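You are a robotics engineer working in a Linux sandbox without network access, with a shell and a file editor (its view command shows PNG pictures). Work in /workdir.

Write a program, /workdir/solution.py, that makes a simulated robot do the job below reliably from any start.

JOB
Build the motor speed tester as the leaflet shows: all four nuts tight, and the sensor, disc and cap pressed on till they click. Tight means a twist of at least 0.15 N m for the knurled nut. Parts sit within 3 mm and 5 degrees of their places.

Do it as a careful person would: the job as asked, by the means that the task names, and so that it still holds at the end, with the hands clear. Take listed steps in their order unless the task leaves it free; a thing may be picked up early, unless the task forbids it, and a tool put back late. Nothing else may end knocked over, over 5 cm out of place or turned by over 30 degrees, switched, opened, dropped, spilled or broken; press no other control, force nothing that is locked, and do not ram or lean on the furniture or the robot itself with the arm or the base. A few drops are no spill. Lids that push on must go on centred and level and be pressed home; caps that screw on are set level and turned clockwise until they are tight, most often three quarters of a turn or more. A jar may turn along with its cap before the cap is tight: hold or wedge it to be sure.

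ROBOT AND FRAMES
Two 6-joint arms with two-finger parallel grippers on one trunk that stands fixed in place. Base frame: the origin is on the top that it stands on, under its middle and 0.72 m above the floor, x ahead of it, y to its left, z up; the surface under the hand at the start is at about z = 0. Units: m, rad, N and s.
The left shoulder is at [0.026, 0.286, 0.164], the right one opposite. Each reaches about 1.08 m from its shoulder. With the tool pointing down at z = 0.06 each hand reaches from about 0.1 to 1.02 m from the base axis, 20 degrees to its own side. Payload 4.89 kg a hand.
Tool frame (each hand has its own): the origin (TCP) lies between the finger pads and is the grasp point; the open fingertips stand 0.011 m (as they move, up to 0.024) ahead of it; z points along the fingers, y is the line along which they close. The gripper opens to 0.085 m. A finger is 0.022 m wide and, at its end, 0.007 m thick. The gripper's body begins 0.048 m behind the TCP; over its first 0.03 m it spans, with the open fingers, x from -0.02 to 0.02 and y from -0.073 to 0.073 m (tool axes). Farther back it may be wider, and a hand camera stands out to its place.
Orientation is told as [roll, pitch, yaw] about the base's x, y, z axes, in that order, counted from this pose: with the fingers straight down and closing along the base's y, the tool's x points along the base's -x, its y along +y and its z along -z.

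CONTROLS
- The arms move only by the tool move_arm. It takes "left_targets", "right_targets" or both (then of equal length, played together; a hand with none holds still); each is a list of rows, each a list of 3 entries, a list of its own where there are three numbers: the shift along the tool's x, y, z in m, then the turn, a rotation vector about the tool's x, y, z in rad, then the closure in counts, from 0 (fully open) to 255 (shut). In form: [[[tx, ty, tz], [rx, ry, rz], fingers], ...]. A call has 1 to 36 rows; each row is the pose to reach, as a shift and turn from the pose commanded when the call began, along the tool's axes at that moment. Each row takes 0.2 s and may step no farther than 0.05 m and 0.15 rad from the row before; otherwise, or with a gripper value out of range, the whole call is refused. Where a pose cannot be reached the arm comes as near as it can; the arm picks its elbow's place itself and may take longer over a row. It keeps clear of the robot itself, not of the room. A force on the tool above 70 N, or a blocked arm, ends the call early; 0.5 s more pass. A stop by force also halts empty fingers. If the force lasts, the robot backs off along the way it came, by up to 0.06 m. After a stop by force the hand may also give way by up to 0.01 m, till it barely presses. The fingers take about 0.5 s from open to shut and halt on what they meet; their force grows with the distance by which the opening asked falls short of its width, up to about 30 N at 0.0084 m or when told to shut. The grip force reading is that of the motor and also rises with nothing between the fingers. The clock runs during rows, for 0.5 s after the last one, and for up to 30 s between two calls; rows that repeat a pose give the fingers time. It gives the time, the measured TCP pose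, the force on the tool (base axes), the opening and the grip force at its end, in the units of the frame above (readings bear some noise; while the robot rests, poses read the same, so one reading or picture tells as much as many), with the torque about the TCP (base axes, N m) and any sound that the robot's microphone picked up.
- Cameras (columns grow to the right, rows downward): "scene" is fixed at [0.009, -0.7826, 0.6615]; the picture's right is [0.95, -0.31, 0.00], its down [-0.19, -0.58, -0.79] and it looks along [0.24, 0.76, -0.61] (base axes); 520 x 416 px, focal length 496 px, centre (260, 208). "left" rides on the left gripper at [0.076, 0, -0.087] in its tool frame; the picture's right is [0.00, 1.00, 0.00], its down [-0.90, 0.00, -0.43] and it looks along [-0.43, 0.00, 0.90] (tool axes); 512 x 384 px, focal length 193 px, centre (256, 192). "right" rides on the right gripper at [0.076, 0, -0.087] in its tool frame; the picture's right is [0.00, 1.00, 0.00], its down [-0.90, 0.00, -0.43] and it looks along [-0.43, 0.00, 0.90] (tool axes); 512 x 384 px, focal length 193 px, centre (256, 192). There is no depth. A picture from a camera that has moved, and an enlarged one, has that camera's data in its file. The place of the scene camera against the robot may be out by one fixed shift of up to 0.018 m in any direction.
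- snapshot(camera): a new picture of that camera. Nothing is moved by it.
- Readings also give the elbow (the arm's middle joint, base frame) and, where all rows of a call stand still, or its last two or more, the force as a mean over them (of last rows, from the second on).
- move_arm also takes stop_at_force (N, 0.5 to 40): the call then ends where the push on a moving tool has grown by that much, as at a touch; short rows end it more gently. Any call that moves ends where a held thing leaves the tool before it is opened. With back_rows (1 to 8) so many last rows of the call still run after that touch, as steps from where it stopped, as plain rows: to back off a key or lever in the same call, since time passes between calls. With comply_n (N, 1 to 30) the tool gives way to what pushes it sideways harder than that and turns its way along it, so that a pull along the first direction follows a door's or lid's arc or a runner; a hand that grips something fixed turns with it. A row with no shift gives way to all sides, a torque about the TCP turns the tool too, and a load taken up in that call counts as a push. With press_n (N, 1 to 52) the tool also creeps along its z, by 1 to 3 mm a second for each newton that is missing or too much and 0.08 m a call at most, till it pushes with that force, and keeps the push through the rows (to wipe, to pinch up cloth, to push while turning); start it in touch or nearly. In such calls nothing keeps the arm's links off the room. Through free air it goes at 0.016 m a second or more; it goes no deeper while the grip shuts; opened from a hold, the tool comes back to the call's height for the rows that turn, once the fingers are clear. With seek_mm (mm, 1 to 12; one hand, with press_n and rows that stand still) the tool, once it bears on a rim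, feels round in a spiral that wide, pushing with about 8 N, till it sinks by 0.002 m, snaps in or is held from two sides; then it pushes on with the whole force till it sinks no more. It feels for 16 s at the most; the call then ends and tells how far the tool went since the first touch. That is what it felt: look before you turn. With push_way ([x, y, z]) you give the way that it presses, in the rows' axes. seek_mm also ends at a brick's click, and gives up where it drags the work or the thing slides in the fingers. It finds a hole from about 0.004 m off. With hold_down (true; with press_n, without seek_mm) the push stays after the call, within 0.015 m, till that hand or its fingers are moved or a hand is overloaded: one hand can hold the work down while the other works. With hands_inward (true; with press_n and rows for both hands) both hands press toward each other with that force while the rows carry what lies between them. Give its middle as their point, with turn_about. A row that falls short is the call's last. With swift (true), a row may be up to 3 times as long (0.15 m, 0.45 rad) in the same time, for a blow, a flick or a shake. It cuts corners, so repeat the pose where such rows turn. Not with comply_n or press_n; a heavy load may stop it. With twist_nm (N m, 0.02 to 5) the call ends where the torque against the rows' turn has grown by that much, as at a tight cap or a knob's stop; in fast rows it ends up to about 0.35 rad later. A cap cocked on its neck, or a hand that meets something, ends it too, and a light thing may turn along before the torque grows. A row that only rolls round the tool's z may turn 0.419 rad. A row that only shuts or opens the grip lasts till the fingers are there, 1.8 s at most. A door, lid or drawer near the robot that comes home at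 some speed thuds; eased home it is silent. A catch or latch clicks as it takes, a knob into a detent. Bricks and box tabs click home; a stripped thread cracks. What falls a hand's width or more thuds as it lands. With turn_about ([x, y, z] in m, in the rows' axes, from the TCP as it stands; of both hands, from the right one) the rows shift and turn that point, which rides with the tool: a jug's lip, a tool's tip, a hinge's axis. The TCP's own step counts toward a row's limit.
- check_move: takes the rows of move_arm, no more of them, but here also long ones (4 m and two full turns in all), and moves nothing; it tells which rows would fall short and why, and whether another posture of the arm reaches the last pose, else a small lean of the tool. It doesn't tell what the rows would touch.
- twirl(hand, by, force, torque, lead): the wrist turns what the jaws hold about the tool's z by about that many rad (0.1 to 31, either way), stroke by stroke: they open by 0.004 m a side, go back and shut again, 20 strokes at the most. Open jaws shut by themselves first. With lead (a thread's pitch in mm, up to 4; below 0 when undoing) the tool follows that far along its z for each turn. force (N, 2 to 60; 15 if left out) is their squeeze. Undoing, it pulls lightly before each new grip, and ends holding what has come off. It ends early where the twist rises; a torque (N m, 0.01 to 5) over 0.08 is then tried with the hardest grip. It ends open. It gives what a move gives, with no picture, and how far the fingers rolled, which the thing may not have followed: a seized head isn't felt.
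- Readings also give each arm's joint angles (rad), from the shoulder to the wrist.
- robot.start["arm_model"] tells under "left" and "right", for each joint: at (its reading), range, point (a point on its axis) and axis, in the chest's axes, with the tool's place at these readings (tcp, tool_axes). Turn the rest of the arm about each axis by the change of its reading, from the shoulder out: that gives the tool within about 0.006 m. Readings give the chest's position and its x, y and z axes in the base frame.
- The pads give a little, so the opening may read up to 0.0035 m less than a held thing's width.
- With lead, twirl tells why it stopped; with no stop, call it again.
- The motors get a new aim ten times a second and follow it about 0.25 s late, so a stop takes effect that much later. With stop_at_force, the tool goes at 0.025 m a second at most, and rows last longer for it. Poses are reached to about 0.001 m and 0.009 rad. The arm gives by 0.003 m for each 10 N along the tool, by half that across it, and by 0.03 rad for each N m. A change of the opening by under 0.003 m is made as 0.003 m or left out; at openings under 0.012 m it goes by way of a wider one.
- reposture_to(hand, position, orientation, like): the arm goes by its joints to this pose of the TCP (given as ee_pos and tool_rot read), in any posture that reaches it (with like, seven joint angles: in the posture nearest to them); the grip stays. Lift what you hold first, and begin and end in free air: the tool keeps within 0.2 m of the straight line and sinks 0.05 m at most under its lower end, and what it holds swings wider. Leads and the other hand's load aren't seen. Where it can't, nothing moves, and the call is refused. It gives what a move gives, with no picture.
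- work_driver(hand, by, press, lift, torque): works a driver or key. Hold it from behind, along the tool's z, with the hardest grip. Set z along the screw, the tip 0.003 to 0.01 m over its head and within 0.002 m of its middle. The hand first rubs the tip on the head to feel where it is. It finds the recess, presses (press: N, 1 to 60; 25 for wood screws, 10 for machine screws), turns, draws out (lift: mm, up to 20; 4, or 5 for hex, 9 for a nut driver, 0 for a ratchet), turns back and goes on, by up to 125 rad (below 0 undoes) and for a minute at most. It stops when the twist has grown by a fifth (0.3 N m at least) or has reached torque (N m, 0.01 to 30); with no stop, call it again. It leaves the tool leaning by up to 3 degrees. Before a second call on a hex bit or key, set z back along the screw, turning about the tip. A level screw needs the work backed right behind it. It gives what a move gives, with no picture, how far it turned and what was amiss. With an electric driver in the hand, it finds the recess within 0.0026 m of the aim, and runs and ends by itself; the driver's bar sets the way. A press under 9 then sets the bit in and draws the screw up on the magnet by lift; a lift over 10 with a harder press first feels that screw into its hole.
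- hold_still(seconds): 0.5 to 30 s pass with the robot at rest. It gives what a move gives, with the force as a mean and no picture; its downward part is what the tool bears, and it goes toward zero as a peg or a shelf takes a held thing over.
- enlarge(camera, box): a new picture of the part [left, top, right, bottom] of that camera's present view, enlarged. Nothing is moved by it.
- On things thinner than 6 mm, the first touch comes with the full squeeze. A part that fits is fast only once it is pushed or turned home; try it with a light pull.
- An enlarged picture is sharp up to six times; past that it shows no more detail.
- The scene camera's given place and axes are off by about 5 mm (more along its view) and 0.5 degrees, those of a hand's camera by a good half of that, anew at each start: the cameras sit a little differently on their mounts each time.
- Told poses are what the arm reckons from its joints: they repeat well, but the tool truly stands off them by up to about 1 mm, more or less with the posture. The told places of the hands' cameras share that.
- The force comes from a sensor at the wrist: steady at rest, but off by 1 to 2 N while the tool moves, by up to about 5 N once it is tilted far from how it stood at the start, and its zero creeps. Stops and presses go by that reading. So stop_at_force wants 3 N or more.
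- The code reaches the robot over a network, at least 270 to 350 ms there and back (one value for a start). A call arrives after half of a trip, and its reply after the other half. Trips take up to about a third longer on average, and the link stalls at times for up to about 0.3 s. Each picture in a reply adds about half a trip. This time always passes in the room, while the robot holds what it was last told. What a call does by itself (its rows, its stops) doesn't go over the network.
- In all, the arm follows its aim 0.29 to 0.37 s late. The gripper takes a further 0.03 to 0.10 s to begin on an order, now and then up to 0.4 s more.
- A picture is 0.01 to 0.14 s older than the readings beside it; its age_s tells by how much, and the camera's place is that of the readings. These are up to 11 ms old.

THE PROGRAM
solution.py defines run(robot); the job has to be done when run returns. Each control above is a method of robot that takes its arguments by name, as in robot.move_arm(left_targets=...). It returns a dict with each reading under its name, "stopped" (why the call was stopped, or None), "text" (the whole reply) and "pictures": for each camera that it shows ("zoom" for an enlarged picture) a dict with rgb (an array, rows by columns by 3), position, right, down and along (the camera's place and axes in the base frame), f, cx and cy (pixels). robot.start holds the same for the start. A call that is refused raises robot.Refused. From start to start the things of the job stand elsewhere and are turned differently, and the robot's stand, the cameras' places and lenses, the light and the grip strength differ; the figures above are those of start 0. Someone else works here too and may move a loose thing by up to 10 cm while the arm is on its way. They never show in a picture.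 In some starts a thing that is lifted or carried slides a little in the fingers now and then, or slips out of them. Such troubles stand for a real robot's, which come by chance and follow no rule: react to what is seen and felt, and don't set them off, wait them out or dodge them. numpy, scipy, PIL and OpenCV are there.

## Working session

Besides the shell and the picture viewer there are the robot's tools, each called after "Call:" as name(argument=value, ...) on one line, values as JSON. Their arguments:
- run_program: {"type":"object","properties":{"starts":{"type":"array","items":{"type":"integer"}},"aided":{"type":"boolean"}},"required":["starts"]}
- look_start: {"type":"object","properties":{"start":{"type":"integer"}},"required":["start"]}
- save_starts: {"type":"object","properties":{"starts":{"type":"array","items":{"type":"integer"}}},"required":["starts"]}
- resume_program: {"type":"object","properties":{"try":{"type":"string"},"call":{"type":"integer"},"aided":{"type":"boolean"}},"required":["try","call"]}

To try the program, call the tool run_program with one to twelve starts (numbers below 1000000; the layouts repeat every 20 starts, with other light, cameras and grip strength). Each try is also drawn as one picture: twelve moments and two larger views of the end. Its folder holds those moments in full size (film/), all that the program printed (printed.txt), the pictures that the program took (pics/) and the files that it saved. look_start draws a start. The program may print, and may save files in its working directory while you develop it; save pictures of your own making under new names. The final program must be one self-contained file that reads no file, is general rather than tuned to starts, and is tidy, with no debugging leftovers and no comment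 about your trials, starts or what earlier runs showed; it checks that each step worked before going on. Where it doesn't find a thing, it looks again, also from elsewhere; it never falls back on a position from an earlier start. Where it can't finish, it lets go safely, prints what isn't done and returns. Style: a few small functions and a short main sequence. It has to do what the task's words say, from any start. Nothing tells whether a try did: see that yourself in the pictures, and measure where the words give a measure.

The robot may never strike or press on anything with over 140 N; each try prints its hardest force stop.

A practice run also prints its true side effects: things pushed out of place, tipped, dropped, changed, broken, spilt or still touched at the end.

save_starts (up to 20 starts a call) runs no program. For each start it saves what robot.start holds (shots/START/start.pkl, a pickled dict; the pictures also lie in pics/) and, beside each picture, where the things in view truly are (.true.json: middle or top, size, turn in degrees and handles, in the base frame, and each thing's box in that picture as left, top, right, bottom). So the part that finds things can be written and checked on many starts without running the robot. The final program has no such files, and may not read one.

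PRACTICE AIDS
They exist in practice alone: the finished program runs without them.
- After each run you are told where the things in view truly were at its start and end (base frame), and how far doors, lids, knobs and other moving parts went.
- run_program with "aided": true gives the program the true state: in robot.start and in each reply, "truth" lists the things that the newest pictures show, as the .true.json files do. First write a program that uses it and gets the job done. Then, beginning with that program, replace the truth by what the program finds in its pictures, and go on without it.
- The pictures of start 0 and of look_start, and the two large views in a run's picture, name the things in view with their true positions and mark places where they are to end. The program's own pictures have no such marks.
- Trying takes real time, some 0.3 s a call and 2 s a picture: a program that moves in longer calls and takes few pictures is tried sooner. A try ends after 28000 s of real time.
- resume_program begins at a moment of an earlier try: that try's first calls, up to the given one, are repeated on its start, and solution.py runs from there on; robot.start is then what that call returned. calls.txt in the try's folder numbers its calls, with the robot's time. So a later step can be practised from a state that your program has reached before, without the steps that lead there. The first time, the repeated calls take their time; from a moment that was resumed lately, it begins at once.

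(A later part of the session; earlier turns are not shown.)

```bash
cd /workdir; cat src/d_arm.py src/e_bench.py
```

```text
# ---------------------------------------------------------------- the arm

FULL_OPENING = 0.085
TO_TOOL = np.array([-1, 1, -1, -1, 1, -1])
JITTER = np.diag([0.0003] * 3 + [0.003] * 3) ** 2


class Arm:
    """One arm, moved to absolute poses of its hand."""

    def __init__(self, robot, side):
        self.robot, self.side = robot, side
        self.sign = 1 if side == "right" else -1
        self.shoulder = np.add(robot.start["chest position"],
                               robot.start["arm_model"][side]["point"][0])
        self.reply, self.sounds, self.opening = robot.start, [], FULL_OPENING
        self.aim, self.doubt = self.hand, JITTER

    def read(self, name):
        return self.reply[f"{self.side}_{name}"]

    @property
    def hand(self):
        return pose(*self.read("ee_pos"), *self.read("tool_rot")[::-1])

    def posture(self, H):
        """The arm's heading, its wrist's roll, its upper arm's lean and its last joints; None out of reach."""
        wrist = moved(H, [0, 0, 0.242]) - self.shoulder
        if np.hypot(*wrist[:2]) < 0.15:
            return None
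        heading = (np.arctan2(wrist[1], wrist[0])
                   - self.sign * np.arcsin(0.134 / np.hypot(*wrist[:2])))
        across = np.array([-np.sin(heading), np.cos(heading), 0])
        ahead = np.cross(across, H[:3, 2])
        ahead /= np.linalg.norm(ahead)
        roll = np.arctan2(-ahead @ H[:3, 1], ahead @ H[:3, 0])
        fold = wrist - 0.1 * ahead - 0.134 * self.sign * across
        span = np.linalg.norm(fold)
        if not 0.15 < span < 0.8:
            return None
        lean = (np.arctan2(fold @ np.cross(across, [0, 0, 1]), fold[2])
                - np.arccos((0.425 ** 2 + span ** 2 - 0.392 ** 2) / (2 * 0.425 * span)))
        elbow, cap = moved(pose(yaw=heading, pitch=lean), [0, 0, 0.425]), fold - 0.04 * self.sign * across
        return heading, roll, lean, self.shoulder + [elbow, cap, wrist - 0.1 * ahead, wrist]

    def body(self, H):
        """The arm's foot, its shoulder, which swings low over the table, and its upper arm."""
        heading, _, lean, _ = self.posture(H)
        joint = pose(*self.shoulder, heading)
        return [Thing(COLUMN, pose(*self.shoulder[:2])),
                Thing(HOUSING, joint @ pose(roll=-self.sign * PI / 2)),
                Thing(UPPER_ARM, joint @ pose(y=0.134 * self.sign, pitch=lean))]

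    def reaches(self, H):
        """Whether the arm takes this pose without meeting a stop, the table or itself."""
        posture = self.posture(H)
        return (posture is not None and abs(posture[1]) < 2.8 and posture[2] > -0.88
                and posture[3][:, 2].min() > 0.08
                and all(Thing(gripper(40), H).gap(link) > margin
                        for link, margin in zip(self.body(H), (0.015, 0.022, 0.022))))

    def stays_clear(self, H, things):
        """Whether the forearm and the wrist keep off all these things."""
        joints = self.posture(H)[3]
        points = np.linspace(joints[:-1], joints[1:], 6).reshape(-1, 3)
        margins = [(thing, 0.02 if thing.shape is TRUNK else 0.075) for thing in things
                   if thing.pose[2, 3] + thing.shape.height > points[:, 2].min() - 0.08]
        return all(thing.shape.distance(moved(inv(thing.pose), points)).min() > margin for thing, margin in margins)

    def swings_clear(self, H, things):
        """Whether the shoulder passes all these things as the arm swings outward to H."""
        for thing in things:
            if apart(thing.pose, pose(*self.shoulder)) < 0.22 + thing.shape.radius:
                x, y, z = (moved(thing.pose, thing.shape.skin) - [*self.shoulder[:2], 0]).T
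                radius = np.maximum(np.hypot(x, y), 0.07)
                limits = self.sign * np.arctan2(y, x) - np.arccos(0.07 / radius)
                if np.any((radius < 0.215) & (z > 0.085) & (limits > self.sign * self.posture(H)[0])):
                    return False
        return True

    def route(self, A, B):
        """Poses from A to B: straight, but wide of the shoulder and of the wrist's stop."""
        def spell(H):
            x, y, z = H[:3, 3] - self.shoulder
            heading, roll, *_ = self.posture(H) or (np.arctan2(y, x), 0)
            yaw = heading + roll + wrap(yaw_of(H) - heading - roll)
            lean = Rotation.from_matrix((H @ pose(yaw=-yaw))[:3, :3]).as_rotvec()
            return np.r_[x, y, z, lean, yaw]

        line = np.linspace(spell(A), spell(B), 400)
        radius = np.hypot(line[:, 0], line[:, 1])
        wide = np.minimum(np.linspace(radius[0], radius[-1], 400), 0.3)
        line[:, :2] *= np.maximum(1, wide / radius)[:, None]
        steps = np.diff(line, axis=0)
        cost = np.maximum(np.linalg.norm(steps[:, :3], axis=1) / 0.044,
                          np.linalg.norm(steps[:, 3:], axis=1) / 0.13).cumsum()
        marks = np.linspace(0, cost[-1], int(cost[-1]) + 2)[1:]
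        return [pose(*self.shoulder) @ nudge(p) @ pose(yaw=p[6])
                for p in line[1 + np.searchsorted(cost, marks)]]

    def rows(self, path):
        closure = int(round(255 * (1 - self.opening / FULL_OPENING)))
        steps = [step_to(self.aim, H) * TO_TOOL for H in path]
        return {f"{self.side}_targets": [[list(s[:3]), list(s[3:]), closure] for s in steps]}

    def hear(self, reply, wanted=None):
        """Take in a reply, and reckon from it the pose that the arm now aims at."""
        self.reply = reply
        self.sounds += re.findall("heard: (.*)", reply["text"])
        if "left the tool" in (reply["stopped"] or ""):
            self.aim, self.doubt = self.hand, JITTER
            raise Failed("the part slipped out of the fingers")
        if wanted is None or np.any(abs(step_to(wanted, self.hand)) > [0.003] * 3 + [0.03] * 3):
            self.aim, self.doubt = self.hand, JITTER
            return False
        back = inv(wanted) @ self.aim
        carry = np.kron(np.eye(2), back[:3, :3])
        carry[:3, 3:] = np.cross(back[:3, 3], back[:3, :3], axis=0)
        doubt = carry @ self.doubt @ carry.T + 0.01 * JITTER
        gain = doubt @ inv(doubt + JITTER)
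        self.aim, self.doubt = wanted @ nudge(gain @ step_to(wanted, self.hand)), doubt - gain @ doubt
        return True

    def follow(self, path, **options):
        """Play a path; tell whether it ran to its end."""
        while path:
            part, path = path[:30], path[30:]
            reply = self.robot.move_arm(**self.rows(part + part[-1:]), **options)
            if not self.hear(reply, None if reply["stopped"] else part[-1]):
                return False
        return True

    def press(self, force, **options):
        """Push down with this force."""
        down = list(-self.aim[2, :3] * TO_TOOL[:3])
        self.hear(self.robot.move_arm(**self.rows([self.aim] * 4), press_n=force, push_way=down, **options))

    def straight(self, H, row=0.04, **options):
        step = step_to(self.aim, H)
        count = int(max(np.linalg.norm(step[:3]) / row, np.linalg.norm(step[3:]) / 0.135)) + 1
        path = [self.aim @ nudge(step * k / count) for k in range(1, count + 1)]
        return self.follow(path, **options)

    def set_fingers(self, opening):
        self.opening = min(opening, FULL_OPENING)
        self.follow([self.aim])

    def way(self, H, height, wide=0.0):
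        """The poses up to the given height, along it no nearer the arm's axis than wide, and down to H."""
        def outward(P):
            line = P[:2, 3] - self.shoulder[:2]
            return pose(*line * max(0, wide / np.hypot(*line) - 1)) @ P

        top = max(height, H[2, 3])
        A, B = raised(self.aim, max(0, top - self.aim[2, 3])), raised(H, top - H[2, 3])
        return [[P for ends in zip(leg, leg[1:]) if abs(step_to(*ends)).max() > 1e-4 for P in self.route(*ends)]
                for leg in ([self.aim, A], [A, outward(A), outward(B), B], [B, H])]

    def travel(self, path):
        if not self.follow(path) and (self.reply["stopped"] or apart(self.aim, path[-1]) > 0.03):
            raise Failed("the arm did not get there")

    def stand_aside(self):
        """Draw the hand in and swing it out to the arm's own side."""
        rest = pose(*self.shoulder[:2], 0.35, -1.4 * self.sign) @ pose(0.485 - 0.065 * self.sign)
        if apart(self.aim, rest) > 0.02:
            line = self.aim[:2, 3] - self.shoulder[:2]
            for H in pose(*self.shoulder[:2] + 0.42 * line / np.hypot(*line), 0.35), rest:
                self.travel(sum(self.way(H, 0.35), []))


# ---------------------------------------------------------------- the bench

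CAMERA = pose(-0.076, 0, 0.087)
TURNS = np.arange(24) * PI / 12
SAFE_Z = 0.145
STATIONS = (0.24, -0.29), (0.44, -0.29), (0.44, 0), (0.24, 0), (0.44, 0.29), (0.24, 0.29)
PARTS = {BOARD: 1, PLATE: 1, NUT: 4, MOTOR: 1, SENSOR: 1, DISC: 1, CAP: 1}
SMALL = NUT, SENSOR, CAP
CONVINCING = {POST: (0.7, PLAIN), MOTOR: (SEEN, SEEN)}  # in one picture and in two close ones


class Bench:
    """The working arm, its camera, and all that is known to stand on the table."""

    def __init__(self, robot):
        self.robot, self.mount = robot, np.zeros(6)
        self.middle = find_mat(View(robot.start["pictures"]["scene"], np.zeros(6)))
        sides = ("left", "right") if self.middle > 0 else ("right", "left")
        self.arm, self.idle = (Arm(robot, side) for side in sides)
        self.lens = View(robot.start["pictures"][self.arm.side], self.mount)
        self.lens.told = inv(self.arm.hand) @ self.lens.told
        self.scenery, self.loose, self.tester, self.held = [], [], [], None
        self.hazards, self.failed, self.survey, self.view, self.rounds = [], [], None, None, 0
        self.marks, self.changes, self.source = 1.0, [], None

    def things(self, but=None):
        return [thing for thing in self.scenery + self.loose + self.tester if thing is not but]

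    def deck(self):
        """The part that tells best where the tester stands."""
        return [thing for thing in self.tester if thing.shape in (BASE, PLATE)][-1]

    def load(self, H):
        """What the hand holds, with the hand at H."""
        return [replace(self.held, pose=H @ self.held.pose)] if self.held else []

    def fingers(self, H):
        return Thing(gripper(round(1000 * max(self.arm.opening, self.arm.read("opening")))), H)

    def clearance(self, H):
        return gap([self.fingers(H)] + self.load(H), self.things())

    def allows(self, H):
        """Whether the arm, with its load, can take this pose."""
        return (self.arm.reaches(H) and gap(self.load(H), self.arm.body(H)) > 0.02
                and self.arm.stays_clear(H, self.things())
                and self.arm.swings_clear(H, self.loose + self.tester + self.hazards))

    def go(self, H):
        """Travel to H, high and wide enough for the hand and its load to clear everything."""
        hang, ways = max([0.025] + [-part.lowest() for part in self.load(pose())]), []
        for top, wide in product(np.arange(SAFE_Z, 0.3, 0.025) + hang, (0, 0.3, 0.42)):
            up, level, down = self.arm.way(H, top, wide)
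            room = np.array([self.clearance(P) for P in level])
            if np.all(room > np.minimum(0, np.maximum.accumulate(room) - 0.003)):  # it may leave a tight spot
                ways.append((sum(room < 0.015) + sum(not self.allows(P) for P in level), up + level + down))
                if not ways[-1][0]:
                    break
        if not ways:
            raise OutOfReach("there is no clear way for the hand")
        self.arm.travel(min(ways, key=lambda way: way[0])[1])

    def look(self, thing=None, margin=0.012):
        """A picture from the hand; enlarged on the thing, if one is given."""
        arm = self.arm
        if thing is None:
            picture = self.robot.snapshot(camera=arm.side)["pictures"][arm.side]
        else:
            points = moved(inv(arm.hand) @ thing.pose, thing.shape.edges)
            at, size = self.lens.pixels(points), np.array(self.lens.clear.shape[::-1])
            pad = margin * self.lens.focal / self.lens.depth(points).mean()
            half = np.clip(np.ptp(at, axis=0) / 2 + pad, size / 12, size / 2)
            middle = np.clip((at.min(0) + at.max(0)) / 2, half, size - half)
            box = [int(side) for side in np.r_[middle - half, middle + half]]
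            picture = self.robot.enlarge(camera=arm.side, box=box)["pictures"]["zoom"]
        hand = Thing(gripper(max(0, round(1000 * arm.read("opening")) - 2)), arm.hand)
        return View(picture, self.mount, [hand] + arm.body(arm.hand))

    def shade(self, thing, H):
        """The share of the place round a thing that the fitted plate hides from the camera, with the hand at H."""
        points = moved(pose(*moved(thing.pose, [0, 0, thing.shape.height])), rim(oblong(0.014, 0.014), 0))
        return sum(part.hides(points, (H @ CAMERA)[:3, 3]).mean()
                   for part in self.tester if part.shape is PLATE and thing not in self.tester)

    def viewpoint(self, thing, roll=0.0, rise=0.0, aside=0.0):
        """A free pose of the hand, with about that roll, whose camera looks down on the thing."""
        top = moved(thing.pose, [0, 0, thing.shape.height])
        height = rise + max(0.26 - top[2], 0.14, 2 * thing.shape.radius)
        options = []
        for yaw, lean, up in product(TURNS, (0, 0.2, 0.4, 0.6), (0, 0.1)):
            H = pose(*top, yaw, lean) @ pose(-0.1 * height, aside, height + up) @ inv(CAMERA)
            if self.arm.posture(H):
                turn = abs(self.arm.posture(H)[1] - roll)
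                options.append((4 * lean + 30 * up + turn + 12 * self.shade(thing, H), H))
        for _, H in sorted(options, key=lambda option: option[0]):
            if self.allows(H) and self.clearance(H) > 0.02:
                return H
        raise OutOfReach(f"there is no place from which to look at the {thing.shape.name}")

    def spot(self, thing, spread=None, margin=0.012):
        """The thing where a new picture from here shows it, or None."""
        self.view = self.look(thing, margin)
        seen = measure(thing, [self.view], spread, self.things(but=thing) + self.load(self.arm.hand))
        if seen.score > SEEN and (not seen.shape.smooth or self.view.shows_colour(seen)):
            return seen

    def inspect(self, thing, spread=None):
        """The thing where it is seen from close above, if need be from two sides, or None."""
        for roll, aside in (0, 0), (1.6, 0.04):
            self.go(self.viewpoint(thing, roll, aside=aside))
            if seen := self.spot(thing, spread, 0.03 if thing.shape.radius < 0.04 else 0.012):
                return seen

    def place_tester(self, deck):
        """Move the whole tester along with its deck."""
        shift = deck.pose @ inv(self.deck().pose)
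        if abs(yaw_of(shift)) > PI / 2:
            shift = deck.pose @ pose(yaw=PI) @ inv(self.deck().pose)
        for thing in self.tester:
            thing.pose = shift @ thing.pose

    def follow_tester(self):
        deck = self.spot(self.deck(), (0.004, 0.004, 0, 0, 0, 0.03))
        if not deck:
            raise Failed("the tester is not where it was")
        self.place_tester(deck)

    def calibrate_on(self, thing):
        views = []
        for stance in (0, 0.1, 0), (-1.6, 0, 0), (0, 0, 0.07), (0, 0, -0.07), (1.6, 0, 0):
            self.go(self.viewpoint(thing, *stance))
            views.append(self.look(thing, 0.02))
        calibrate(thing, views)

    def look_round(self):
        """Picture the table from the robot's middle outward, as far as the shoulder swings clear."""
        views, shift = [], 0.03 * np.sin(np.array([2, 1]) * self.rounds)
        self.rounds += 1
        for x, y in STATIONS + shift:
            hands = [pose(x - back, self.middle - self.arm.sign * y, 0.38, 0, 0.18) @ inv(CAMERA)
                     for back in (0, 0.04, 0.08)]
            for H in [H for H in hands if self.allows(H) and self.clearance(H) > 0.015][:1]:
                self.go(H)
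                views.append(self.look())
                views[-1].mask(views[-1].cover + self.load(H))
                near = Survey(views, self.arm.shoulder[1], 0.206, (0.246, 0.4))
                self.hazards = [thing for shape, least in ((BASE, 0.42), (MOTOR, 0.5))
                                for thing in near.candidates(shape, 1) if thing.score > least]
        if not self.scenery:
            leaflets = find_leaflets(views, self.middle)
            wall = Thing(WALL, pose(np.median([leaflet.pose[0, 3] for leaflet in leaflets] or [0.45])))
            self.scenery = [wall, Thing(TRUNK, pose())] + self.idle.body(self.idle.hand) + leaflets
        for view in views:
            view.mask(self.scenery[2:])
        return views

    def find_base(self, views):
        for guess in Survey(views, self.middle).candidates(BASE, 4):
            if base := self.inspect(guess, (0.01, 0.01, 0.008, 0, 0, 0.06)):
                self.tester = [Thing(BASE, pose(*base.pose[:2, 3], 0, yaw_of(base.pose)))]
                return self.calibrate_on(self.deck())
        raise Failed("the base is not to be seen")

    def find_tester(self, views):
        """Look for the tester where it stood and then nearby. A part lying on it may hide it."""
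        deck, before = self.deck(), replace(self.deck())
        guesses = Survey(views, self.middle).candidates(deck.shape, 2, [deck.pose[2, 3].round(3)])
        for guess in [before] + [guess for guess in guesses if apart(guess.pose, deck.pose) < 0.15]:
            self.place_tester(guess)
            seen = self.inspect(deck, (0.01, 0.01, 0, 0, 0, 0.06))
            if seen and (guess is before or seen.score > SURE):
                return self.place_tester(seen)
        self.place_tester(before)

    def take_stock(self):
        """Look round, find the tester, and list the parts that lie loose and the places that changed."""
        hand, views = self.arm.hand, self.look_round()
        posts = [part for part in self.loose if part.shape is POST and part.pose[2, 3] < 0.004]
        self.loose = []
        (self.find_tester if self.tester else self.find_base)(views)
        for view in views:
            view.mask(self.tester)
        self.survey, self.hazards = Survey(views, self.middle), []
        self.changes = sorted(self.survey.changes(self.marks), key=partial(apart, hand))
        self.marks = np.minimum(self.marks, self.survey.marks())
        taken = [thing.shape.upright for thing in self.tester + self.load(pose())]
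        for shape, count in PARTS.items():
            self.loose += self.survey.candidates(shape, count - taken.count(shape))
        if taken.count(POST) < 4:
            self.loose += posts + [Thing(POST, self.loose[0].pose @ pose(x / 1000, y / 1000, 0.008))
                                   for x, y in PEGS]

    def picture(self, thing, aside=0.0):
        self.go(self.viewpoint(thing, aside=aside))
        self.view = self.look(thing, 0.02)
        return self.view

    def recognise(self, shape, place):
        """Such a part, standing or fallen, where close pictures show one about this place; or None."""
        view = self.picture(Thing(PATCH, pose(*place[:3, 3])))
        on_plate = self.deck().shape is PLATE and apart(place, self.deck().pose) < 0.15
        floors = (0.0, 0.012, 0.112) if on_plate else (0.0, 0.012)
        guesses = Survey([view], place[1, 3], place[0, 3], (0.07, 0.07)).guesses(shape, floors)
        least, enough = CONVINCING.get(shape, (0.5, 0.6))
        rough = [fit for fit in self.possible(likeliest(guesses, [view], self.tester)) if fit.score > least]
        while rough:
            first = max(rough, key=lambda fit: fit.score - 5 * apart(fit.pose, place))
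            here = [fit for fit in rough if apart(fit.pose, first.pose) < 0.02]
            rough = [fit for fit in rough if fit not in here]
            views = [self.picture(here[0], aside) for aside in (0.04, -0.04)]
            fits = self.possible(likeliest(variants(here[0]) if shape in SMALL else here[:5], views, self.tester))
            if fits and fits[0].score > enough and (shape not in SMALL or any(v.stands_out(fits[0]) for v in views)):
                return self.enlist(fits[0])

    def possible(self, fits):
        """Those fits whose middle lies outside the tester."""
        return [fit for fit in fits if all(
            part.shape.distance(moved(inv(part.pose) @ fit.pose, fit.shape.skin.mean(0))) > 0.002
            for part in self.tester)]

    def find(self, part):
        """A part that is believed to lie loose, as it is seen from close by; None if it is not there."""
        self.loose = [thing for thing in self.loose if thing is not part]
        with suppress(OutOfReach):
            seen, shape = self.inspect(part), part.shape.upright
            if seen and (seen.score > PLAIN or len(shape.kinds) == 1):
                return self.enlist(seen)
            return self.recognise(shape, part.pose)

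    def enlist(self, part):
        """List a part that the last picture shows, turned and the way up that its key tells."""
        shape = part.shape.upright
        if part.pose[2, 3] < 0.003 and tilt_of(part.pose) < 0.06:
            part.pose = pose(*part.pose[:2, 3], 0, yaw_of(part.pose))
        if shape in OVERTURNED and part.shape in (shape, OVERTURNED[shape]):
            over = replace(part, shape=OVERTURNED[shape])
            part.shape = over.shape if self.view.mottled(over) else shape
        elif part.shape in (PLATE, MOTOR, DISC):
            poses, merits = key_merits(part, [self.view])
            part.pose = poses[merits.argmax()]
        self.loose = [part] + [thing for thing in self.loose if thing.shape.upright is not shape
                               or shape in (POST, NUT) and apart(thing.pose, part.pose) > 0.012]
        return part

    def strays(self, shape):
        """The parts of this shape that lie where the table has changed, on the tester or under its plate."""
        deck = self.deck()
        places = [deck.pose @ pose(x, 0, 0.015) for x in (-0.05, 0.05)]
        if deck.shape is PLATE:
            places += [deck.pose @ pose(0, y, -0.085) for y in (-0.012, 0.012)]
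        for place in self.changes + places:
            with suppress(OutOfReach):
                yield self.recognise(shape, place)

    def find_all(self, shape, fell):
        """The loose parts of this shape, one by one. After a fall, the places that changed come first."""
        def others():
            yield from (self.find(guess) for guess in self.survey.candidates(shape, 3) if guess.score > 0.3)

        known = (self.find(part) for part in list(self.loose) if part.shape.upright is shape)
        strays = self.strays(shape)
        return filter(None, chain(strays, known, others()) if fell else chain(known, others(), strays))
```

```bash
cd /workdir; cat src/f_hold.py; cat dev.py; cat x_att.py
```

```text
# ---------------------------------------------------------------- taking hold and putting down

@dataclass
class Grip:
    """The hand's pose in a part's own axes, the width between the pads and the opening before."""
    pose: np.ndarray
    width: float
    opening: float


HOLDS = {  # where the fingertips meet, and the widths at even turns round the part
    BASE: ((-0.08, 0, 0.045), [0.006] * 2),
    POST: ((0, 0, 0.064), [0.015] * 4),
    PLATE: ((0, 0, 0.001), [0.058] * 2),
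    NUT: ((0, 0, 0.004), [0.022] * 24),
    MOTOR: ((0, -0.001, 0.089), [0.008, 0.010] * 2),
    SENSOR: ((0, 0, 0.009), [0.028, 0.022] * 2),
    DISC: ((0, 0, 0.0055), [0.025] * 24),
    CAP: ((0, 0, 0.003), [0.026] * 24),
    POST_DOWN: ((0, 0, 0.003), [0.015] * 2),
    MOTOR_DOWN: ((-0.06, 0, 0.009), [0.034] * 2),
    NUT_LEANING: ((0, 0, 0.004), [0.022] * 2),
    NUT_DOWN: ((0.001, 0, 0.0045), [0.022, 0.014] * 2),
    NUT_OVER: ((0, 0, 0.003), [0.022] * 24),
    CAP_DOWN: ((0.001, 0, 0.006), [0.026, 0.019] * 2),
    CAP_OVER: ((0, 0, 0.003), [0.026] * 24),
    SENSOR_LEANING: ((0, 0, 0.005), [0.028] * 2),
    SENSOR_DOWN: ((0, 0, 0.005), [0.028] * 2),
    SENSOR_STEEP: ((0, 0, 0.009), [0.022] * 2),
    SENSOR_ON_END: ((0, 0, 0.008), [0.022] * 2),
    SENSOR_OVER: ((0, 0, 0.003), [0.028, 0.022] * 2),
}
LEANS = 0, 0.25, -0.25, 0.45, -0.45, 0.65, -0.65, 0.85, -0.85, 1.05, -1.05, 1.25, -1.25
SHIFTS = {POST_DOWN: (0.017, -0.017, 0.034, -0.034), MOTOR_DOWN: (0.015, 0.03, -0.012)}


def grips(shape, lean=0.0):
    """The ways to hold a part. A leaning hand takes it with the lower corner of its pads."""
    tips, widths = HOLDS[shape]
    for (k, width), room in product(enumerate(widths), (0.014, 0.008)):
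        corner = raised(pose(*tips, 2 * PI * k / len(widths), lean), 0.002 * abs(lean))
        yield Grip(corner @ pose(-0.007 * np.sign(lean), 0, tip_length(width)), width, width + room)


def shifted_grips(shape):
    """Upright grips beside the middle, for a part that lies close to something else."""
    if shape in SHIFTS:
        return [replace(grip, pose=pose(x) @ grip.pose) for grip in grips(shape) for x in SHIFTS[shape]]
    return [replace(grip, pose=grip.pose @ pose(x)) for grip in grips(shape) for x in (0.007, -0.007)]


def tipping_grips(shape):
    """The grips of a hand that leans toward a fallen part's top, and will set it down leaning back."""
    half = (tilt_of(shape.lie) - tilt_of(shape.tipped.lie)) / 2
    return [grip for lean in (half + 0.15, half + 0.05) for grip in grips(shape, lean)
            if not shape.period or abs(wrap(yaw_of(grip.pose), shape.period)) < 0.1]


def strain(bench, H, opening, but=None):
    """How awkward a pose of the hand is; infinite where it can't be taken."""
    if not all(bench.allows(H @ pose(z=back)) for back in (0, 0.06, 0.12)):
        return np.inf
    hands = [Thing(gripper(round(1000 * opening)), H @ pose(z=back)) for back in (0, 0.04, 0.08)]
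    room = gap(hands, bench.things(but))
    if room < 0.001 or hands[0].lowest() < -0.002:
        return np.inf
    return 0.01 / room + 0.1 * bench.arm.posture(H)[1] ** 2


def clutter(view, H, opening):
    """How much there is to be seen where the fingers would come down."""
    ys = opening / 2 + np.arange(0.001, 0.017, 0.001)
    spots = np.array(list(product(np.arange(-0.013, 0.014, 0.001), np.r_[-ys, ys], [-0.02])))
    return np.linalg.norm(lookup(view.field, view.pixels(moved(H, spots))[None]), axis=2).mean()


def ranked_grips(bench, part, *choices):
    """The grips that can take the part from where it lies and have not failed there; of each choice, easy ones first."""
    def cost(grip):
        H = part.pose @ grip.pose
        for failed in bench.failed:
            miss = abs(step_to(H, failed.pose))
            if grip.opening == failed.opening and miss[:3].max() < 0.004 and miss[3:].max() < 0.1:
                return np.inf
        return (strain(bench, H, grip.opening, part) + 8 * clutter(bench.view, H, grip.opening)
                + 0.006 / (grip.opening - grip.width) + 12 * bench.shade(part, H @ pose(z=0.045)))

    for choice in choices:
        options = sorted(((cost(grip), grip) for grip in choice), key=lambda pair: pair[0])
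        yield from (grip for price, grip in options if price < np.inf)


def grasp(bench, part, grip):
    """Close the fingers on a part, after a last look at it."""
    arm = bench.arm
    arm.opening = grip.opening
    bench.failed.append(replace(grip, pose=part.pose @ grip.pose))
    bench.go(part.pose @ grip.pose @ pose(z=0.12))
    arm.straight(part.pose @ grip.pose @ pose(z=0.045))
    seen = bench.spot(part, (0.003, 0.003, 0, 0, 0, part.shape.play[5] / 4))
    if not seen:
        raise Failed(f"the {part.shape.name} is no longer there")
    H = seen.pose @ grip.pose
    arm.straight(H @ pose(z=0.035))
    if not arm.straight(H, stop_at_force=6) and step_to(H, arm.hand)[2] > 0.003:
        raise Failed("something is in the fingers' way")
    arm.set_fingers(0)
    if abs(arm.read("opening") - grip.width) > 0.003:
        raise Failed(f"the fingers did not close on the {part.shape.name}")
    bench.failed.pop()
    x, _, z = step_to(arm.hand, H)[:3]
    return Thing(part.shape, pose(x, 0, z) @ inv(grip.pose), pivot=grip.pose)


def pick(bench, part, grip):
    """Take hold of a part, lift it gently off whatever it stands on, and draw back."""
    arm = bench.arm
    bench.held, bench.source = grasp(bench, part, grip), part
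    bench.loose.remove(part)
    H, up = arm.aim, raised(arm.aim, 0.025)
    if gap([bench.fingers(up)], bench.tester) < 0.002:
        up = H @ pose(z=0.05)
    if not arm.straight(up, stop_at_force=15):
        bench.failed.append(replace(grip, pose=part.pose @ grip.pose))
        arm.straight(H, stop_at_force=10)
        let_go(bench)
        raise Failed(f"the {part.shape.name} does not come up")
    if not arm.straight(up @ pose(z=0.06)):
        raise Failed(f"the {part.shape.name} did not come along")


def measure_held(bench):
    """See how the part sits in the fingers, and whether it has slid along them."""
    hand = bench.arm.hand
    part = bench.load(hand)[0]
    views, shape = [bench.look(part, 0.016)], part.shape
    narrow = shape in (POST, SENSOR)  # between the pads, their size does not tell their depth
    spread = np.array([0.004, 0.0025, 0.008, 0, 0.05 * (shape.radius > 0.04), min(0.02, shape.period)])
    seen = measure(part, views, spread * [1, 1, not narrow, 1, 1, 1])
    if seen.score < SURE or narrow and step_to(part.pose @ part.pivot, seen.pose @ part.pivot)[0] < -0.0022:
        spread[0] *= 0.025 if narrow else 1
        slides = np.arange(0.004, shape.height - HOLDS[shape][0][2], 0.008)
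        fits = [measure(replace(part, pose=raised(part.pose, -slide)), views, spread) for slide in slides]
        seen = max(fits + [seen] * (not narrow), key=lambda fit: fit.score)
    if seen.score < SEEN:
        raise Failed(f"the {shape.name} does not sit well in the fingers")
    bench.held.pose = inv(hand) @ seen.pose


def let_go(bench):
    """Open the fingers a little and draw back."""
    arm, bench.held = bench.arm, None
    arm.set_fingers(arm.read("opening") + 0.008)
    arm.straight(arm.aim @ pose(z=0.06 * (1 + tilt_of(arm.aim))), stop_at_force=20)


def free_poses(bench, shape, near):
    """Poses within easy reach in which a part would stand clear of all that shows, the nearest first."""
    places = np.array(list(product(np.arange(0.15, 0.56, 0.015), bench.middle + np.arange(-0.4, 0.4, 0.015))))
    places = places[np.linalg.norm(places - bench.arm.shoulder[:2], axis=1) > 0.28 + shape.radius / 2]
    footprint = shape.skin[np.unique((shape.skin[:, :2] / 0.008).round(), axis=0, return_index=True)[1]]
    rooms = np.array([bench.survey.room(places[:, None] + moved(pose(yaw=yaw), footprint)[:, :2]).min(1)
                      for yaw in TURNS[::2]]).T.clip(0, 0.035)
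    for k in np.argsort(np.linalg.norm(places - near[:2, 3], axis=1) - 20 * rooms.max(1)):
        if rooms[k].max() > 0.008:
            yield [pose(*places[k], 0, yaw) for yaw in TURNS[::2][rooms[k] > 0.8 * rooms[k].max()]]


def put_down(bench, keep_free=()):
    """Set the held part down on a free place, else where it came from. A fallen one needs room to be tipped up."""
    arm, shape = bench.arm, bench.held.shape
    onward = tipping_grips(shape) if shape is not shape.upright else []

    def options():
        for poses in free_poses(bench, shape, arm.aim):
            poses = [P for P in poses if gap([Thing(shape, P)], [*bench.things(), *keep_free]) > 0.025]
            hands = [P @ inv(bench.held.pose) for P in poses]
            hands = [raised(H, max(0, -bench.fingers(H).lowest())) for H in hands]
            strains = [strain(bench, H, arm.read("opening") + 0.008) for H in hands]
            for k in np.argsort(strains):
                if strains[k] < np.inf and (not onward or any(strain(bench, poses[k] @ grip.pose, grip.opening) < 1.2
                                                              for grip in onward[::4])):
                    yield hands[k]
        if bench.source.shape is shape and not keep_free:
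            yield bench.source.pose @ inv(bench.held.pose)

    H = next(options(), None)
    if H is None:
        raise Failed(f"there is no room to put the {shape.name} down")
    bench.go(raised(H, 0.045))
    arm.straight(raised(H, -0.005), stop_at_force=4)
    if arm.hand[2, 3] - H[2, 3] > 0.03:
        bench.scenery += bench.load(H)
        raise Failed(f"something lies under the {shape.name}")
    foot = bench.load(arm.hand)[0].pose
    let_go(bench)
    bench.loose.insert(0, Thing(shape, pose(*foot[:2, 3], 0, yaw_of(foot))))
    return bench.loose[0]


def move_aside(bench, part, keep_free=()):
    """Take a part from an awkward place, with the hand leaning as far as it must, to an easy one."""
    upright, *leaning = (grips(part.shape, lean) for lean in LEANS)
    shifted = shifted_grips(part.shape)
    high = [replace(grip, pose=raised(grip.pose, 0.0065)) for grip in chain(grips(part.shape), shifted)]
    for grip in ranked_grips(bench, part, upright, shifted, *leaning, high):
        pick(bench, part, grip)
        return put_down(bench, keep_free)


def tip_up(bench, part):
    """Turn a fallen part back toward upright, by a quarter turn at the most."""
    shape = part.shape
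    for grip in ranked_grips(bench, part, tipping_grips(shape)) if shape is not shape.upright else []:
        pick(bench, part, grip)
        tipped = pose(yaw=yaw_of(grip.pose)) @ shape.lie @ inv(shape.tipped.lie)
        bench.held = Thing(shape.tipped, bench.held.pose @ tipped)
        return put_down(bench)


# ---------------------------------------------------------------- making room to work

def stud_reach(bench, base, studs=STUDS):
    """How far the nearest of these studs is from the arm's own axis, with the base at this pose."""
    return np.hypot(*(moved(base, rim(studs, 0) / 1000) - bench.arm.shoulder)[:, :2].T).min()


def swing(bench, base, way):
    """Poses of the base as it turns about its far end, until its near end is in easy reach."""
    path = [base.pose]
    while stud_reach(bench, path[-1], STUDS[:2]) < 0.262 and len(path) < 45:
        path.append(path[-1] @ pose(0.08, yaw=0.045 * way) @ pose(-0.08))
    return path


def stud_grips(bench, base, path):
    """The low grips on a near stud that the hand can keep all along this path."""
    fixed = [thing for thing in bench.things(but=base) if thing.shape.height > 0.04]
    for lean, side in product(LEANS[3:], (0.025, -0.025)):
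        for grip in grips(BASE, lean):
            grip.pose = pose(y=side) @ grip.pose
            hands = [Thing(gripper(20), P @ grip.pose) for P in path[::-3]]
            if (strain(bench, base.pose @ grip.pose, grip.opening) < np.inf
                    and all(bench.arm.reaches(hand.pose) for hand in hands) and gap(hands, fixed) > 0.005):
                yield grip


def draw_out(bench, base):
    """Swing the base's near end out to where the hand can stand upright over it."""
    base.pose = min((base.pose, base.pose @ pose(yaw=PI)), key=lambda P: stud_reach(bench, P, STUDS[:2]))
    plans = []
    for path in swing(bench, base, 1), swing(bench, base, -1):
        swept = [Thing(BASE, P) for P in path[:0:-3]]
        in_way = [thing for thing in bench.things(but=base) if gap(swept, [thing]) < 0.012]
        grip = next(stud_grips(bench, base, path), None)
        if grip and all(thing.shape in (NUT, MOTOR, SENSOR, DISC, CAP) for thing in in_way):
            plans.append((len(path) + 8 * len(in_way), path, swept, in_way, grip))
    if not plans:
        raise Failed("there is no room to draw the base out")
    _, path, swept, in_way, grip = min(plans, key=lambda plan: plan[0])
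    bench.robot.note("DRAG", base, len(path), Thing(BASE, path[-1]), Thing(BASE, grip.pose), *in_way)
    for part in filter(None, map(bench.find, in_way)):
        if not move_aside(bench, part, swept):
            raise Failed(f"the {part.shape.name} is in the base's way")
    hold = grasp(bench, base, grip)
    bench.arm.follow([bench.arm.aim @ hold.pose @ inv(path[0]) @ P @ inv(hold.pose) for P in path])
    end = bench.arm.hand @ hold.pose
    base.pose = pose(*end[:2, 3], 0, yaw_of(end))
    let_go(bench)


def make_room(bench):
    """Clear the sweep of the arm's shoulder, and bring the base within easy reach."""
    outmost = pose(0.24, bench.middle - bench.arm.sign * 0.35, 0.3)
    for _ in range(4):
        motors = [part for part in bench.loose if part.shape is MOTOR]
        if not bench.arm.swings_clear(outmost, motors):
            if motor := bench.find(motors[0]):
                move_aside(bench, motor)
        elif len(bench.tester) == 1 and stud_reach(bench, bench.deck().pose) < 0.245:
            draw_out(bench, bench.deck())
        else:
            return
        bench.take_stock()
    raise Failed("there is no room for the arm to work")


def gather(bench):
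    """Bring parts out from beside the arm's foot, before the tester bars the way there."""
    near = [part for part in bench.loose if apart(part.pose, pose(*bench.arm.shoulder)) < 0.17]
    for part in filter(None, map(bench.find, near)):
        move_aside(bench, part)


# ---------------------------------------------------------------- development only
import resource as _res, pickle as _pk, time as _time, traceback as _tb, sys as _sys
_R=[None]
def _fmt(x):
    if isinstance(x,Thing):
        P=x.pose; return f"<{x.shape.name} {(P[:3,3]*1000).round(1).tolist()} yaw{np.degrees(yaw_of(P)):.1f} tilt{np.degrees(tilt_of(P)):.1f} s{x.score:.2f}>"
    if isinstance(x,np.ndarray): return str(x.round(4).tolist())
    return str(x)
class _Logged:
    def __init__(s, robot):
        s._r=robot; s.start=robot.start; s.Refused=robot.Refused; s._n=0; s._f=open('log.txt','w'); s.truth=robot.start.get('truth'); s.last=None
    def note(s,*a):
        print('##',*map(_fmt,a),file=s._f,flush=True)
    def __getattr__(s,name):
        fn=getattr(s._r,name)
        def call(**kw):
            s._n+=1
            short={k:(f'{len(v)} rows last {np.round(v[-1][0],4).tolist()} {np.round(v[-1][1],3).tolist()} {v[-1][2]}' if k.endswith('targets') else v) for k,v in kw.items()}
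            st=[f.name for f in _tb.extract_stack()[:-1] if f.name not in('w','run','call','follow','<module>','<listcomp>') and 'solution' in f.filename]
            print(f'[{s._n}] {name} {short} <{"/".join(st[-3:])}> cpu={_time.process_time():.0f} rss={_res.getrusage(0).ru_maxrss//1024}',file=s._f)
            try: r=fn(**kw)
            except Exception as e:
                print('   EXC',e,file=s._f,flush=True); raise
            side=next((k[:-8] for k in kw if k.endswith('_targets')),kw.get('hand'))
            skip=('joint angles','elbow','chest')+(('left_' if side=='right' else 'right_',) if side else ())
            if name not in('snapshot','enlarge'): print('    '+' | '.join(l for l in r['text'].split('\n') if l and not any(k in l for k in skip)).replace(f'{side}_',''),file=s._f,flush=True)
            for k,p in r.get('pictures',{}).items():
                q={a:b for a,b in p.items()}; q['rgb']=cv2.imencode('.jpg',p['rgb'][...,::-1],[1,97])[1]; q['n']=s._n; q['kind']=k; q['truth']=r.get('truth'); q['hand']=s.last
                with open('pics.pkl','ab') as f: _pk.dump(q,f)
            if 'left_ee_pos' in r: s.last={k:v for k,v in r.items() if k.startswith(('left_','right_'))}
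            if r.get('truth'): s.truth=r['truth']
            return r
        return call
_vinit=View.__init__
def _vi(s,picture,mount,cover=()):
    _vinit(s,picture,mount,cover); s.n=_R[0]._n if _R[0] else 0
View.__init__=_vi
_measure=measure
def measure(thing,views,spread=None,others=()):
    r=_measure(thing,views,spread,others)
    if _QUIET is not None: _QUIET.append(r)
    elif thing.shape is not LEAFLET:
        d=step_to(thing.pose@thing.pivot,r.pose@thing.pivot)
        _R[0].note('M',_sys._getframe(2 if _sys._getframe(1).f_code.co_name=='spot' else 1).f_code.co_name,[v.n for v in views],r,'d',(d[:3]*1000).round(1),np.degrees(d[3:]).round(1))
        with open('fits.pkl','ab') as f: _pk.dump(dict(who=_sys._getframe(1).f_code.co_name,n=[v.n for v in views],name=_KN.get(thing.shape,thing.shape.name),before=thing.pose,pose=r.pose,pivot=thing.pivot,score=r.score,mount=views[0].mount.copy(),spread=spread,others=[(o.shape.name,o.pose) for o in others]),f)
    return r
_cal=calibrate
def calibrate(thing,views):
    _cal(thing,views); _R[0].note('CAL',thing,(views[0].mount*1000).round(1))
_km=key_merits
def key_merits(thing,views):
    r=_km(thing,views); _R[0].note('KEY',thing.shape.name,np.sort(r[1])[::-1][:3].round(2)); return r
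def _finit(s,*a):
    Exception.__init__(s,*a); _R[0].note('FAILED',*a)
Failed.__init__=_finit
class _P(_pk.Pickler):
    def persistent_id(s,o):
        if isinstance(o,Shape) and o.name!='hand': return ('shape',next(k for k,v in globals().items() if v is o))
        if isinstance(o,_Logged): return ('robot',)
        if isinstance(o,(Bench,Arm,Thing,View)) and False: return None
        if isinstance(o,type) and o.__module__==__name__: return ('cls',o.__name__)
        if isinstance(o,Survey):
            e,seen=o.edges(0.0); return ('survey',o.grid[0,0],o.grid.shape,np.packbits(seen&(np.linalg.norm(cv2.blur(e,(2,2)),axis=2)<.4)))
class _U(_pk.Unpickler):
    def persistent_load(s,p):
        if p[0]=='shape': return globals()[p[1]]
        if p[0]=='cls': return globals()[p[1]]
        if p[0]=='survey':
            o=Survey([],0); n,m,_=p[2]; o.grid=p[1]+CELL*np.dstack(np.meshgrid(np.arange(m),np.arange(n))); o.layers[0.0]=np.zeros((n,m,2),np.float32),np.unpackbits(p[3])[:n*m].reshape(n,m)>0; return o
        return _R[0] if p[0]=='robot' else None
def _state(bench):
    import copy
    b=copy.copy(bench); b.view=None; b.marks=np.float16(b.marks).round(1); b.arm=copy.copy(b.arm); b.idle=copy.copy(b.idle); b.arm.reply=b.idle.reply=None
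    b.lens=copy.copy(b.lens); b.lens.colour=b.lens.tone=b.lens.field=None; b.lens.clear=np.uint8(b.lens.clear)
    import io,zlib
    h=io.BytesIO(); _P(h).dump(b); open(f'state_{_R[0]._n}.z','wb').write(zlib.compress(h.getvalue()))
_fit=fit
def fit(bench,step,again):
    _R[0].note('STEP',len(bench.tester),step.shape.name,'after call',_R[0]._n,'t',bench.arm.reply['time']); _state(bench)
    if _STOP and len(bench.tester)>=_STOP: raise _Stop
    return _fit(bench,step,again)
class _Stop(Exception): pass
_STOP=None
_ts=Bench.take_stock
def _ts2(s):
    _ts(s); _R[0].note('STOCK',*[f'{t.shape.name[:5]}({t.pose[0,3]*1000:.0f},{t.pose[1,3]*1000:.0f}){t.score:.2f}' for t in s.loose if t.shape is not POST])
Bench.take_stock=_ts2
_RESUME=None
_Bench=Bench
_binit=Bench.__init__
def _bi(s,robot):
    if _RESUME is None: return _binit(s,robot)
    import io,zlib,base64
    b=_U(io.BytesIO(zlib.decompress(base64.b64decode(_RESUME[1])))).load(); robot._n=_RESUME[0]
    b.arm.reply=b.idle.reply=robot.start; robot.last={k:v for k,v in robot.start.items() if k.startswith(('left_','right_'))}
    s.__dict__.update(b.__dict__); s.__dict__.setdefault('rounds',1); s.__dict__.setdefault('tried',[]); STEPS[:]=STEPS[len(s.tester)-1:]
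    s.survey.candidates=lambda *a:[]
Bench.__init__=_bi
_run=run
def run(robot):
    _R[0]=_Logged(robot)
    with suppress(_Stop): _run(_R[0])
_KN={v:k for k,v in list(globals().items()) if isinstance(v,Fallen)}
def _fmt(x,_f=_fmt): return _f(x).replace(x.shape.name,_KN[x.shape]) if isinstance(x,Thing) and x.shape in _KN else _f(x)
_rec=Bench.recognise
def _rec2(s,shape,place):
    global _QUIET
    _QUIET=[]
    try: r=_rec(s,shape,place)
    finally: q,_QUIET=_QUIET,None
    _R[0].note('RECOG',_R[0]._n,shape.name,(place[:2,3]*1000).round(),r,[(_KN.get(t.shape,'UP'),round(float(t.score),2)) for t in sorted(q,key=lambda t:-t.score)[:3]]); return r
Bench.recognise=_rec2
_QUIET=None
_pd=put_down
def put_down(bench,keep_free=()):
    r=_pd(bench,keep_free); _R[0].note('PUT',r); return r
ATTEMPTS=4
```

```bash
cd /workdir; cat lg.py; ls runs | tail -30; grep -n "STEP\|FAILED\|CONFIRM disc\|LEFT disc\|PRESSED disc\|SOUGHT disc" runs/032_start225/log.txt | tail -30
```

```text
# lg.py run from to : compact log
import sys,re,glob
d=sorted(glob.glob(f'/workdir/runs/*{sys.argv[1]}') or glob.glob(f'/workdir/runs/*_start{sys.argv[1]}'))[-1]
a,b=int(sys.argv[2]),int(sys.argv[3]); n=0
for l in open(d+'/log.txt'):
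    m=re.match(r'\[(\d+)\]',l)
    if m: n=int(m[1])
    if a<=n<=b:
        l=re.sub(r"\| (right|left) joints allow[^|]*",'',l.rstrip()); l=re.sub(r" cpu=\d+( rss=\d+)?|'(right|left)_targets': |move_arm |ee_pos: |tool_|wrist_|; the commanded pose now lies on the row's line, as far along as the tool got| \((right|left) hand\)|'",'',l)
        l=l.replace('the force on the tool changed by as much as was asked','TOUCH').replace(', ',',').replace(' | ','|').replace('[0.','[.').replace(',0.',',.').replace('-0.','-.')  if not l.startswith('##') else l
        print(l[:420])
030_start182
030_start183
030_start187
030_start188
030_start189
030_start191
030_start193
030_start195
030_start196
030_start198
031_start200
031_start202
031_start203
031_start207
031_start208
031_start209
031_start211
031_start213
031_start214
031_start216
032_start221
032_start222
032_start225
032_start226
032_start230
032_start232
032_start234
032_start235
032_start236
032_start239
153:## STEP 1 post after call 79 t 210.2
196:## STEP 2 post after call 99 t 249.3
239:## STEP 3 post after call 119 t 288.6
282:## STEP 4 post after call 139 t 328.8
337:## STEP 5 top plate after call 165 t 373.5
381:## STEP 6 nut after call 185 t 413.0
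437:## STEP 7 nut after call 210 t 609.9
493:## STEP 8 nut after call 235 t 809.3
549:## STEP 9 nut after call 260 t 1004.2
634:## STEP 10 motor after call 299 t 1231.0
680:## STEP 11 sensor after call 320 t 1280.9
727:## STEP 12 disc after call 341 t 1322.0
761:## LEFT disc [-0.2, -0.6, 1.1, -0.6, 0.1, 2.2]
764:## PRESSED disc -1.7318363778558166 ['snap']
775:## CONFIRM disc [-0.1, -0.1, -0.8] -3.3
776:## FAILED the disc does not sit true
804:## STEP 12 disc after call 379 t 1402.3
827:## LEFT disc [-0.9, -0.7, -0.7, -3.5, 3.6, -15.5]
830:## PRESSED disc -3.288100828929358 ['snap']
841:## CONFIRM disc [-0.4, -0.2, -0.9] -2.4
842:## STEP 13 cap after call 396 t 1432.6
```

```bash
cd /workdir; for r in runs/028_* runs/030_* runs/032_*; do echo $r $(grep "CONFIRM disc\|CONFIRM sensor\|CONFIRM motor" $r/log.txt | sed 's/## CONFIRM//' | tr '\n' '|'); done
```

```text
runs/028_start160 motor [0.1, -0.3, -0.3] -0.0| sensor [-0.1, 0.1, -0.2] 0.2| disc [-0.1, 0.0, -0.2] -0.2|
runs/028_start161 motor [0.1, -0.3, -0.2] 0.0| sensor [-0.1, -0.1, -1.2] -1.4| disc [-0.3, 0.4, -0.5] 0.3|
runs/028_start164
runs/028_start165 motor [-0.2, -0.1, -0.9] -0.2| sensor [0.1, 0.1, -0.8] -0.3| disc [0.1, -0.2, -0.7] 0.1|
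runs/028_start166 motor [-0.2, -0.3, 0.1] 0.0| sensor [-0.1, -0.0, -1.0] -0.2| disc [-0.3, -0.1, -0.9] -0.0|
runs/028_start170 motor [0.2, 0.4, 0.7] 0.2| sensor [0.7, 0.1, 0.6] 0.2| disc [0.3, 0.0, 0.3] -0.0|
runs/028_start172 motor [0.6, -0.0, -0.6] 0.1| sensor [-0.4, -0.0, -1.5] 0.1|
runs/028_start174 motor [0.3, 0.2, -0.5] 0.4| sensor [-0.3, 0.1, -1.9] 0.5| disc [-0.2, -0.0, -0.7] -0.3|
runs/028_start177 motor [0.3, -0.5, -0.2] -0.3| sensor [-0.2, -0.1, -1.0] -0.3| disc [0.3, 0.5, -0.7] 0.2|
runs/028_start179 motor [-0.5, -0.0, 0.3] 0.2| sensor [0.1, -0.0, -0.7] 0.5| disc [0.0, 0.2, -0.2] 0.1|
runs/030_start182
runs/030_start183 motor [-0.1, 0.2, -0.6] 0.0| sensor [0.2, -0.0, -1.4] -0.7| disc [0.5, -0.0, -0.6] 0.1|
runs/030_start187 motor [0.2, 0.0, -0.7] -0.1| sensor [-0.1, -0.0, -0.5] -0.8| disc [-0.0, -0.2, -0.8] -0.1|
runs/030_start188 motor [-0.1, -0.0, -0.8] -0.1| sensor [-0.1, 0.0, -0.2] 0.1| disc [0.4, -0.3, -0.2] -0.1|
runs/030_start189 motor [-0.2, -0.0, 0.1] 0.2| sensor [-0.1, 0.0, -0.6] -0.3| disc [0.1, -0.3, -0.5] -0.0|
runs/030_start191 motor [-0.1, 0.2, -0.7] -0.3| sensor [0.0, -0.0, -0.9] 0.1| disc [0.4, -0.1, -0.4] -3.2| disc [0.0, 0.1, -0.5] -2.1|
runs/030_start193 motor [0.1, 0.4, -1.0] 0.1| sensor [0.2, -0.1, -1.3] 0.2| disc [0.1, 0.1, -0.7] 0.2|
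runs/030_start195
runs/030_start196 motor [0.1, -0.0, -0.5] 0.2| sensor [-0.2, 0.1, -0.5] 0.1| disc [-0.4, -0.1, -0.8] -0.1|
runs/030_start198 motor [-0.2, -0.2, -0.7] 0.1| sensor [-0.4, 0.1, -1.2] 0.2| disc [-0.0, 0.1, -0.5] 0.1|
runs/032_start221 motor [0.1, -0.3, -0.6] 0.2| sensor [-0.1, -0.1, -0.5] 0.3| disc [-0.0, -0.1, -0.1] -0.2|
runs/032_start222 motor [-0.2, 0.3, -0.7] 0.3| sensor [-0.1, 0.1, -0.6] 1.3| disc [0.3, 0.1, -0.6] -0.0|
runs/032_start225 motor [0.0, 0.3, -0.2] 0.1| sensor [-0.3, -0.1, -1.2] -0.0| disc [-0.1, -0.1, -0.8] -3.3| disc [-0.4, -0.2, -0.9] -2.4|
runs/032_start226 motor [0.1, -0.2, -0.0] -0.2| sensor [0.1, -0.0, -0.8] -0.0| disc [0.0, -0.0, -0.5] 0.1|
runs/032_start230 motor [0.2, 0.1, -0.7] -0.4| sensor [-0.1, -0.0, -0.5] 0.2| disc [-0.1, 0.3, -0.6] 0.1|
runs/032_start232 motor [0.6, -0.2, -0.0] 0.2| sensor [0.1, 0.1, -1.0] 0.1| disc [-0.1, 0.0, -1.0] -0.2|
runs/032_start234 motor [0.3, 0.4, -0.8] 0.1| sensor [-0.4, 0.0, -1.7] -0.5| disc [-0.3, -0.6, -1.1] -0.0|
runs/032_start235 motor [-0.4, 0.2, -0.7] -0.1| sensor [-0.2, 0.0, -1.4] 0.0| disc [0.7, 0.2, -0.8] 0.1|
runs/032_start236 motor [-0.1, 0.1, -0.7] 0.1| sensor [-0.1, 0.1, -1.5] 0.6| disc [-0.1, -0.5, -1.0] 0.0|
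runs/032_start239 motor [0.0, 0.2, -0.0] 0.2| sensor [0.1, 0.1, -0.8] -0.1| disc [-0.2, 0.2, -0.7] -0.1|
```

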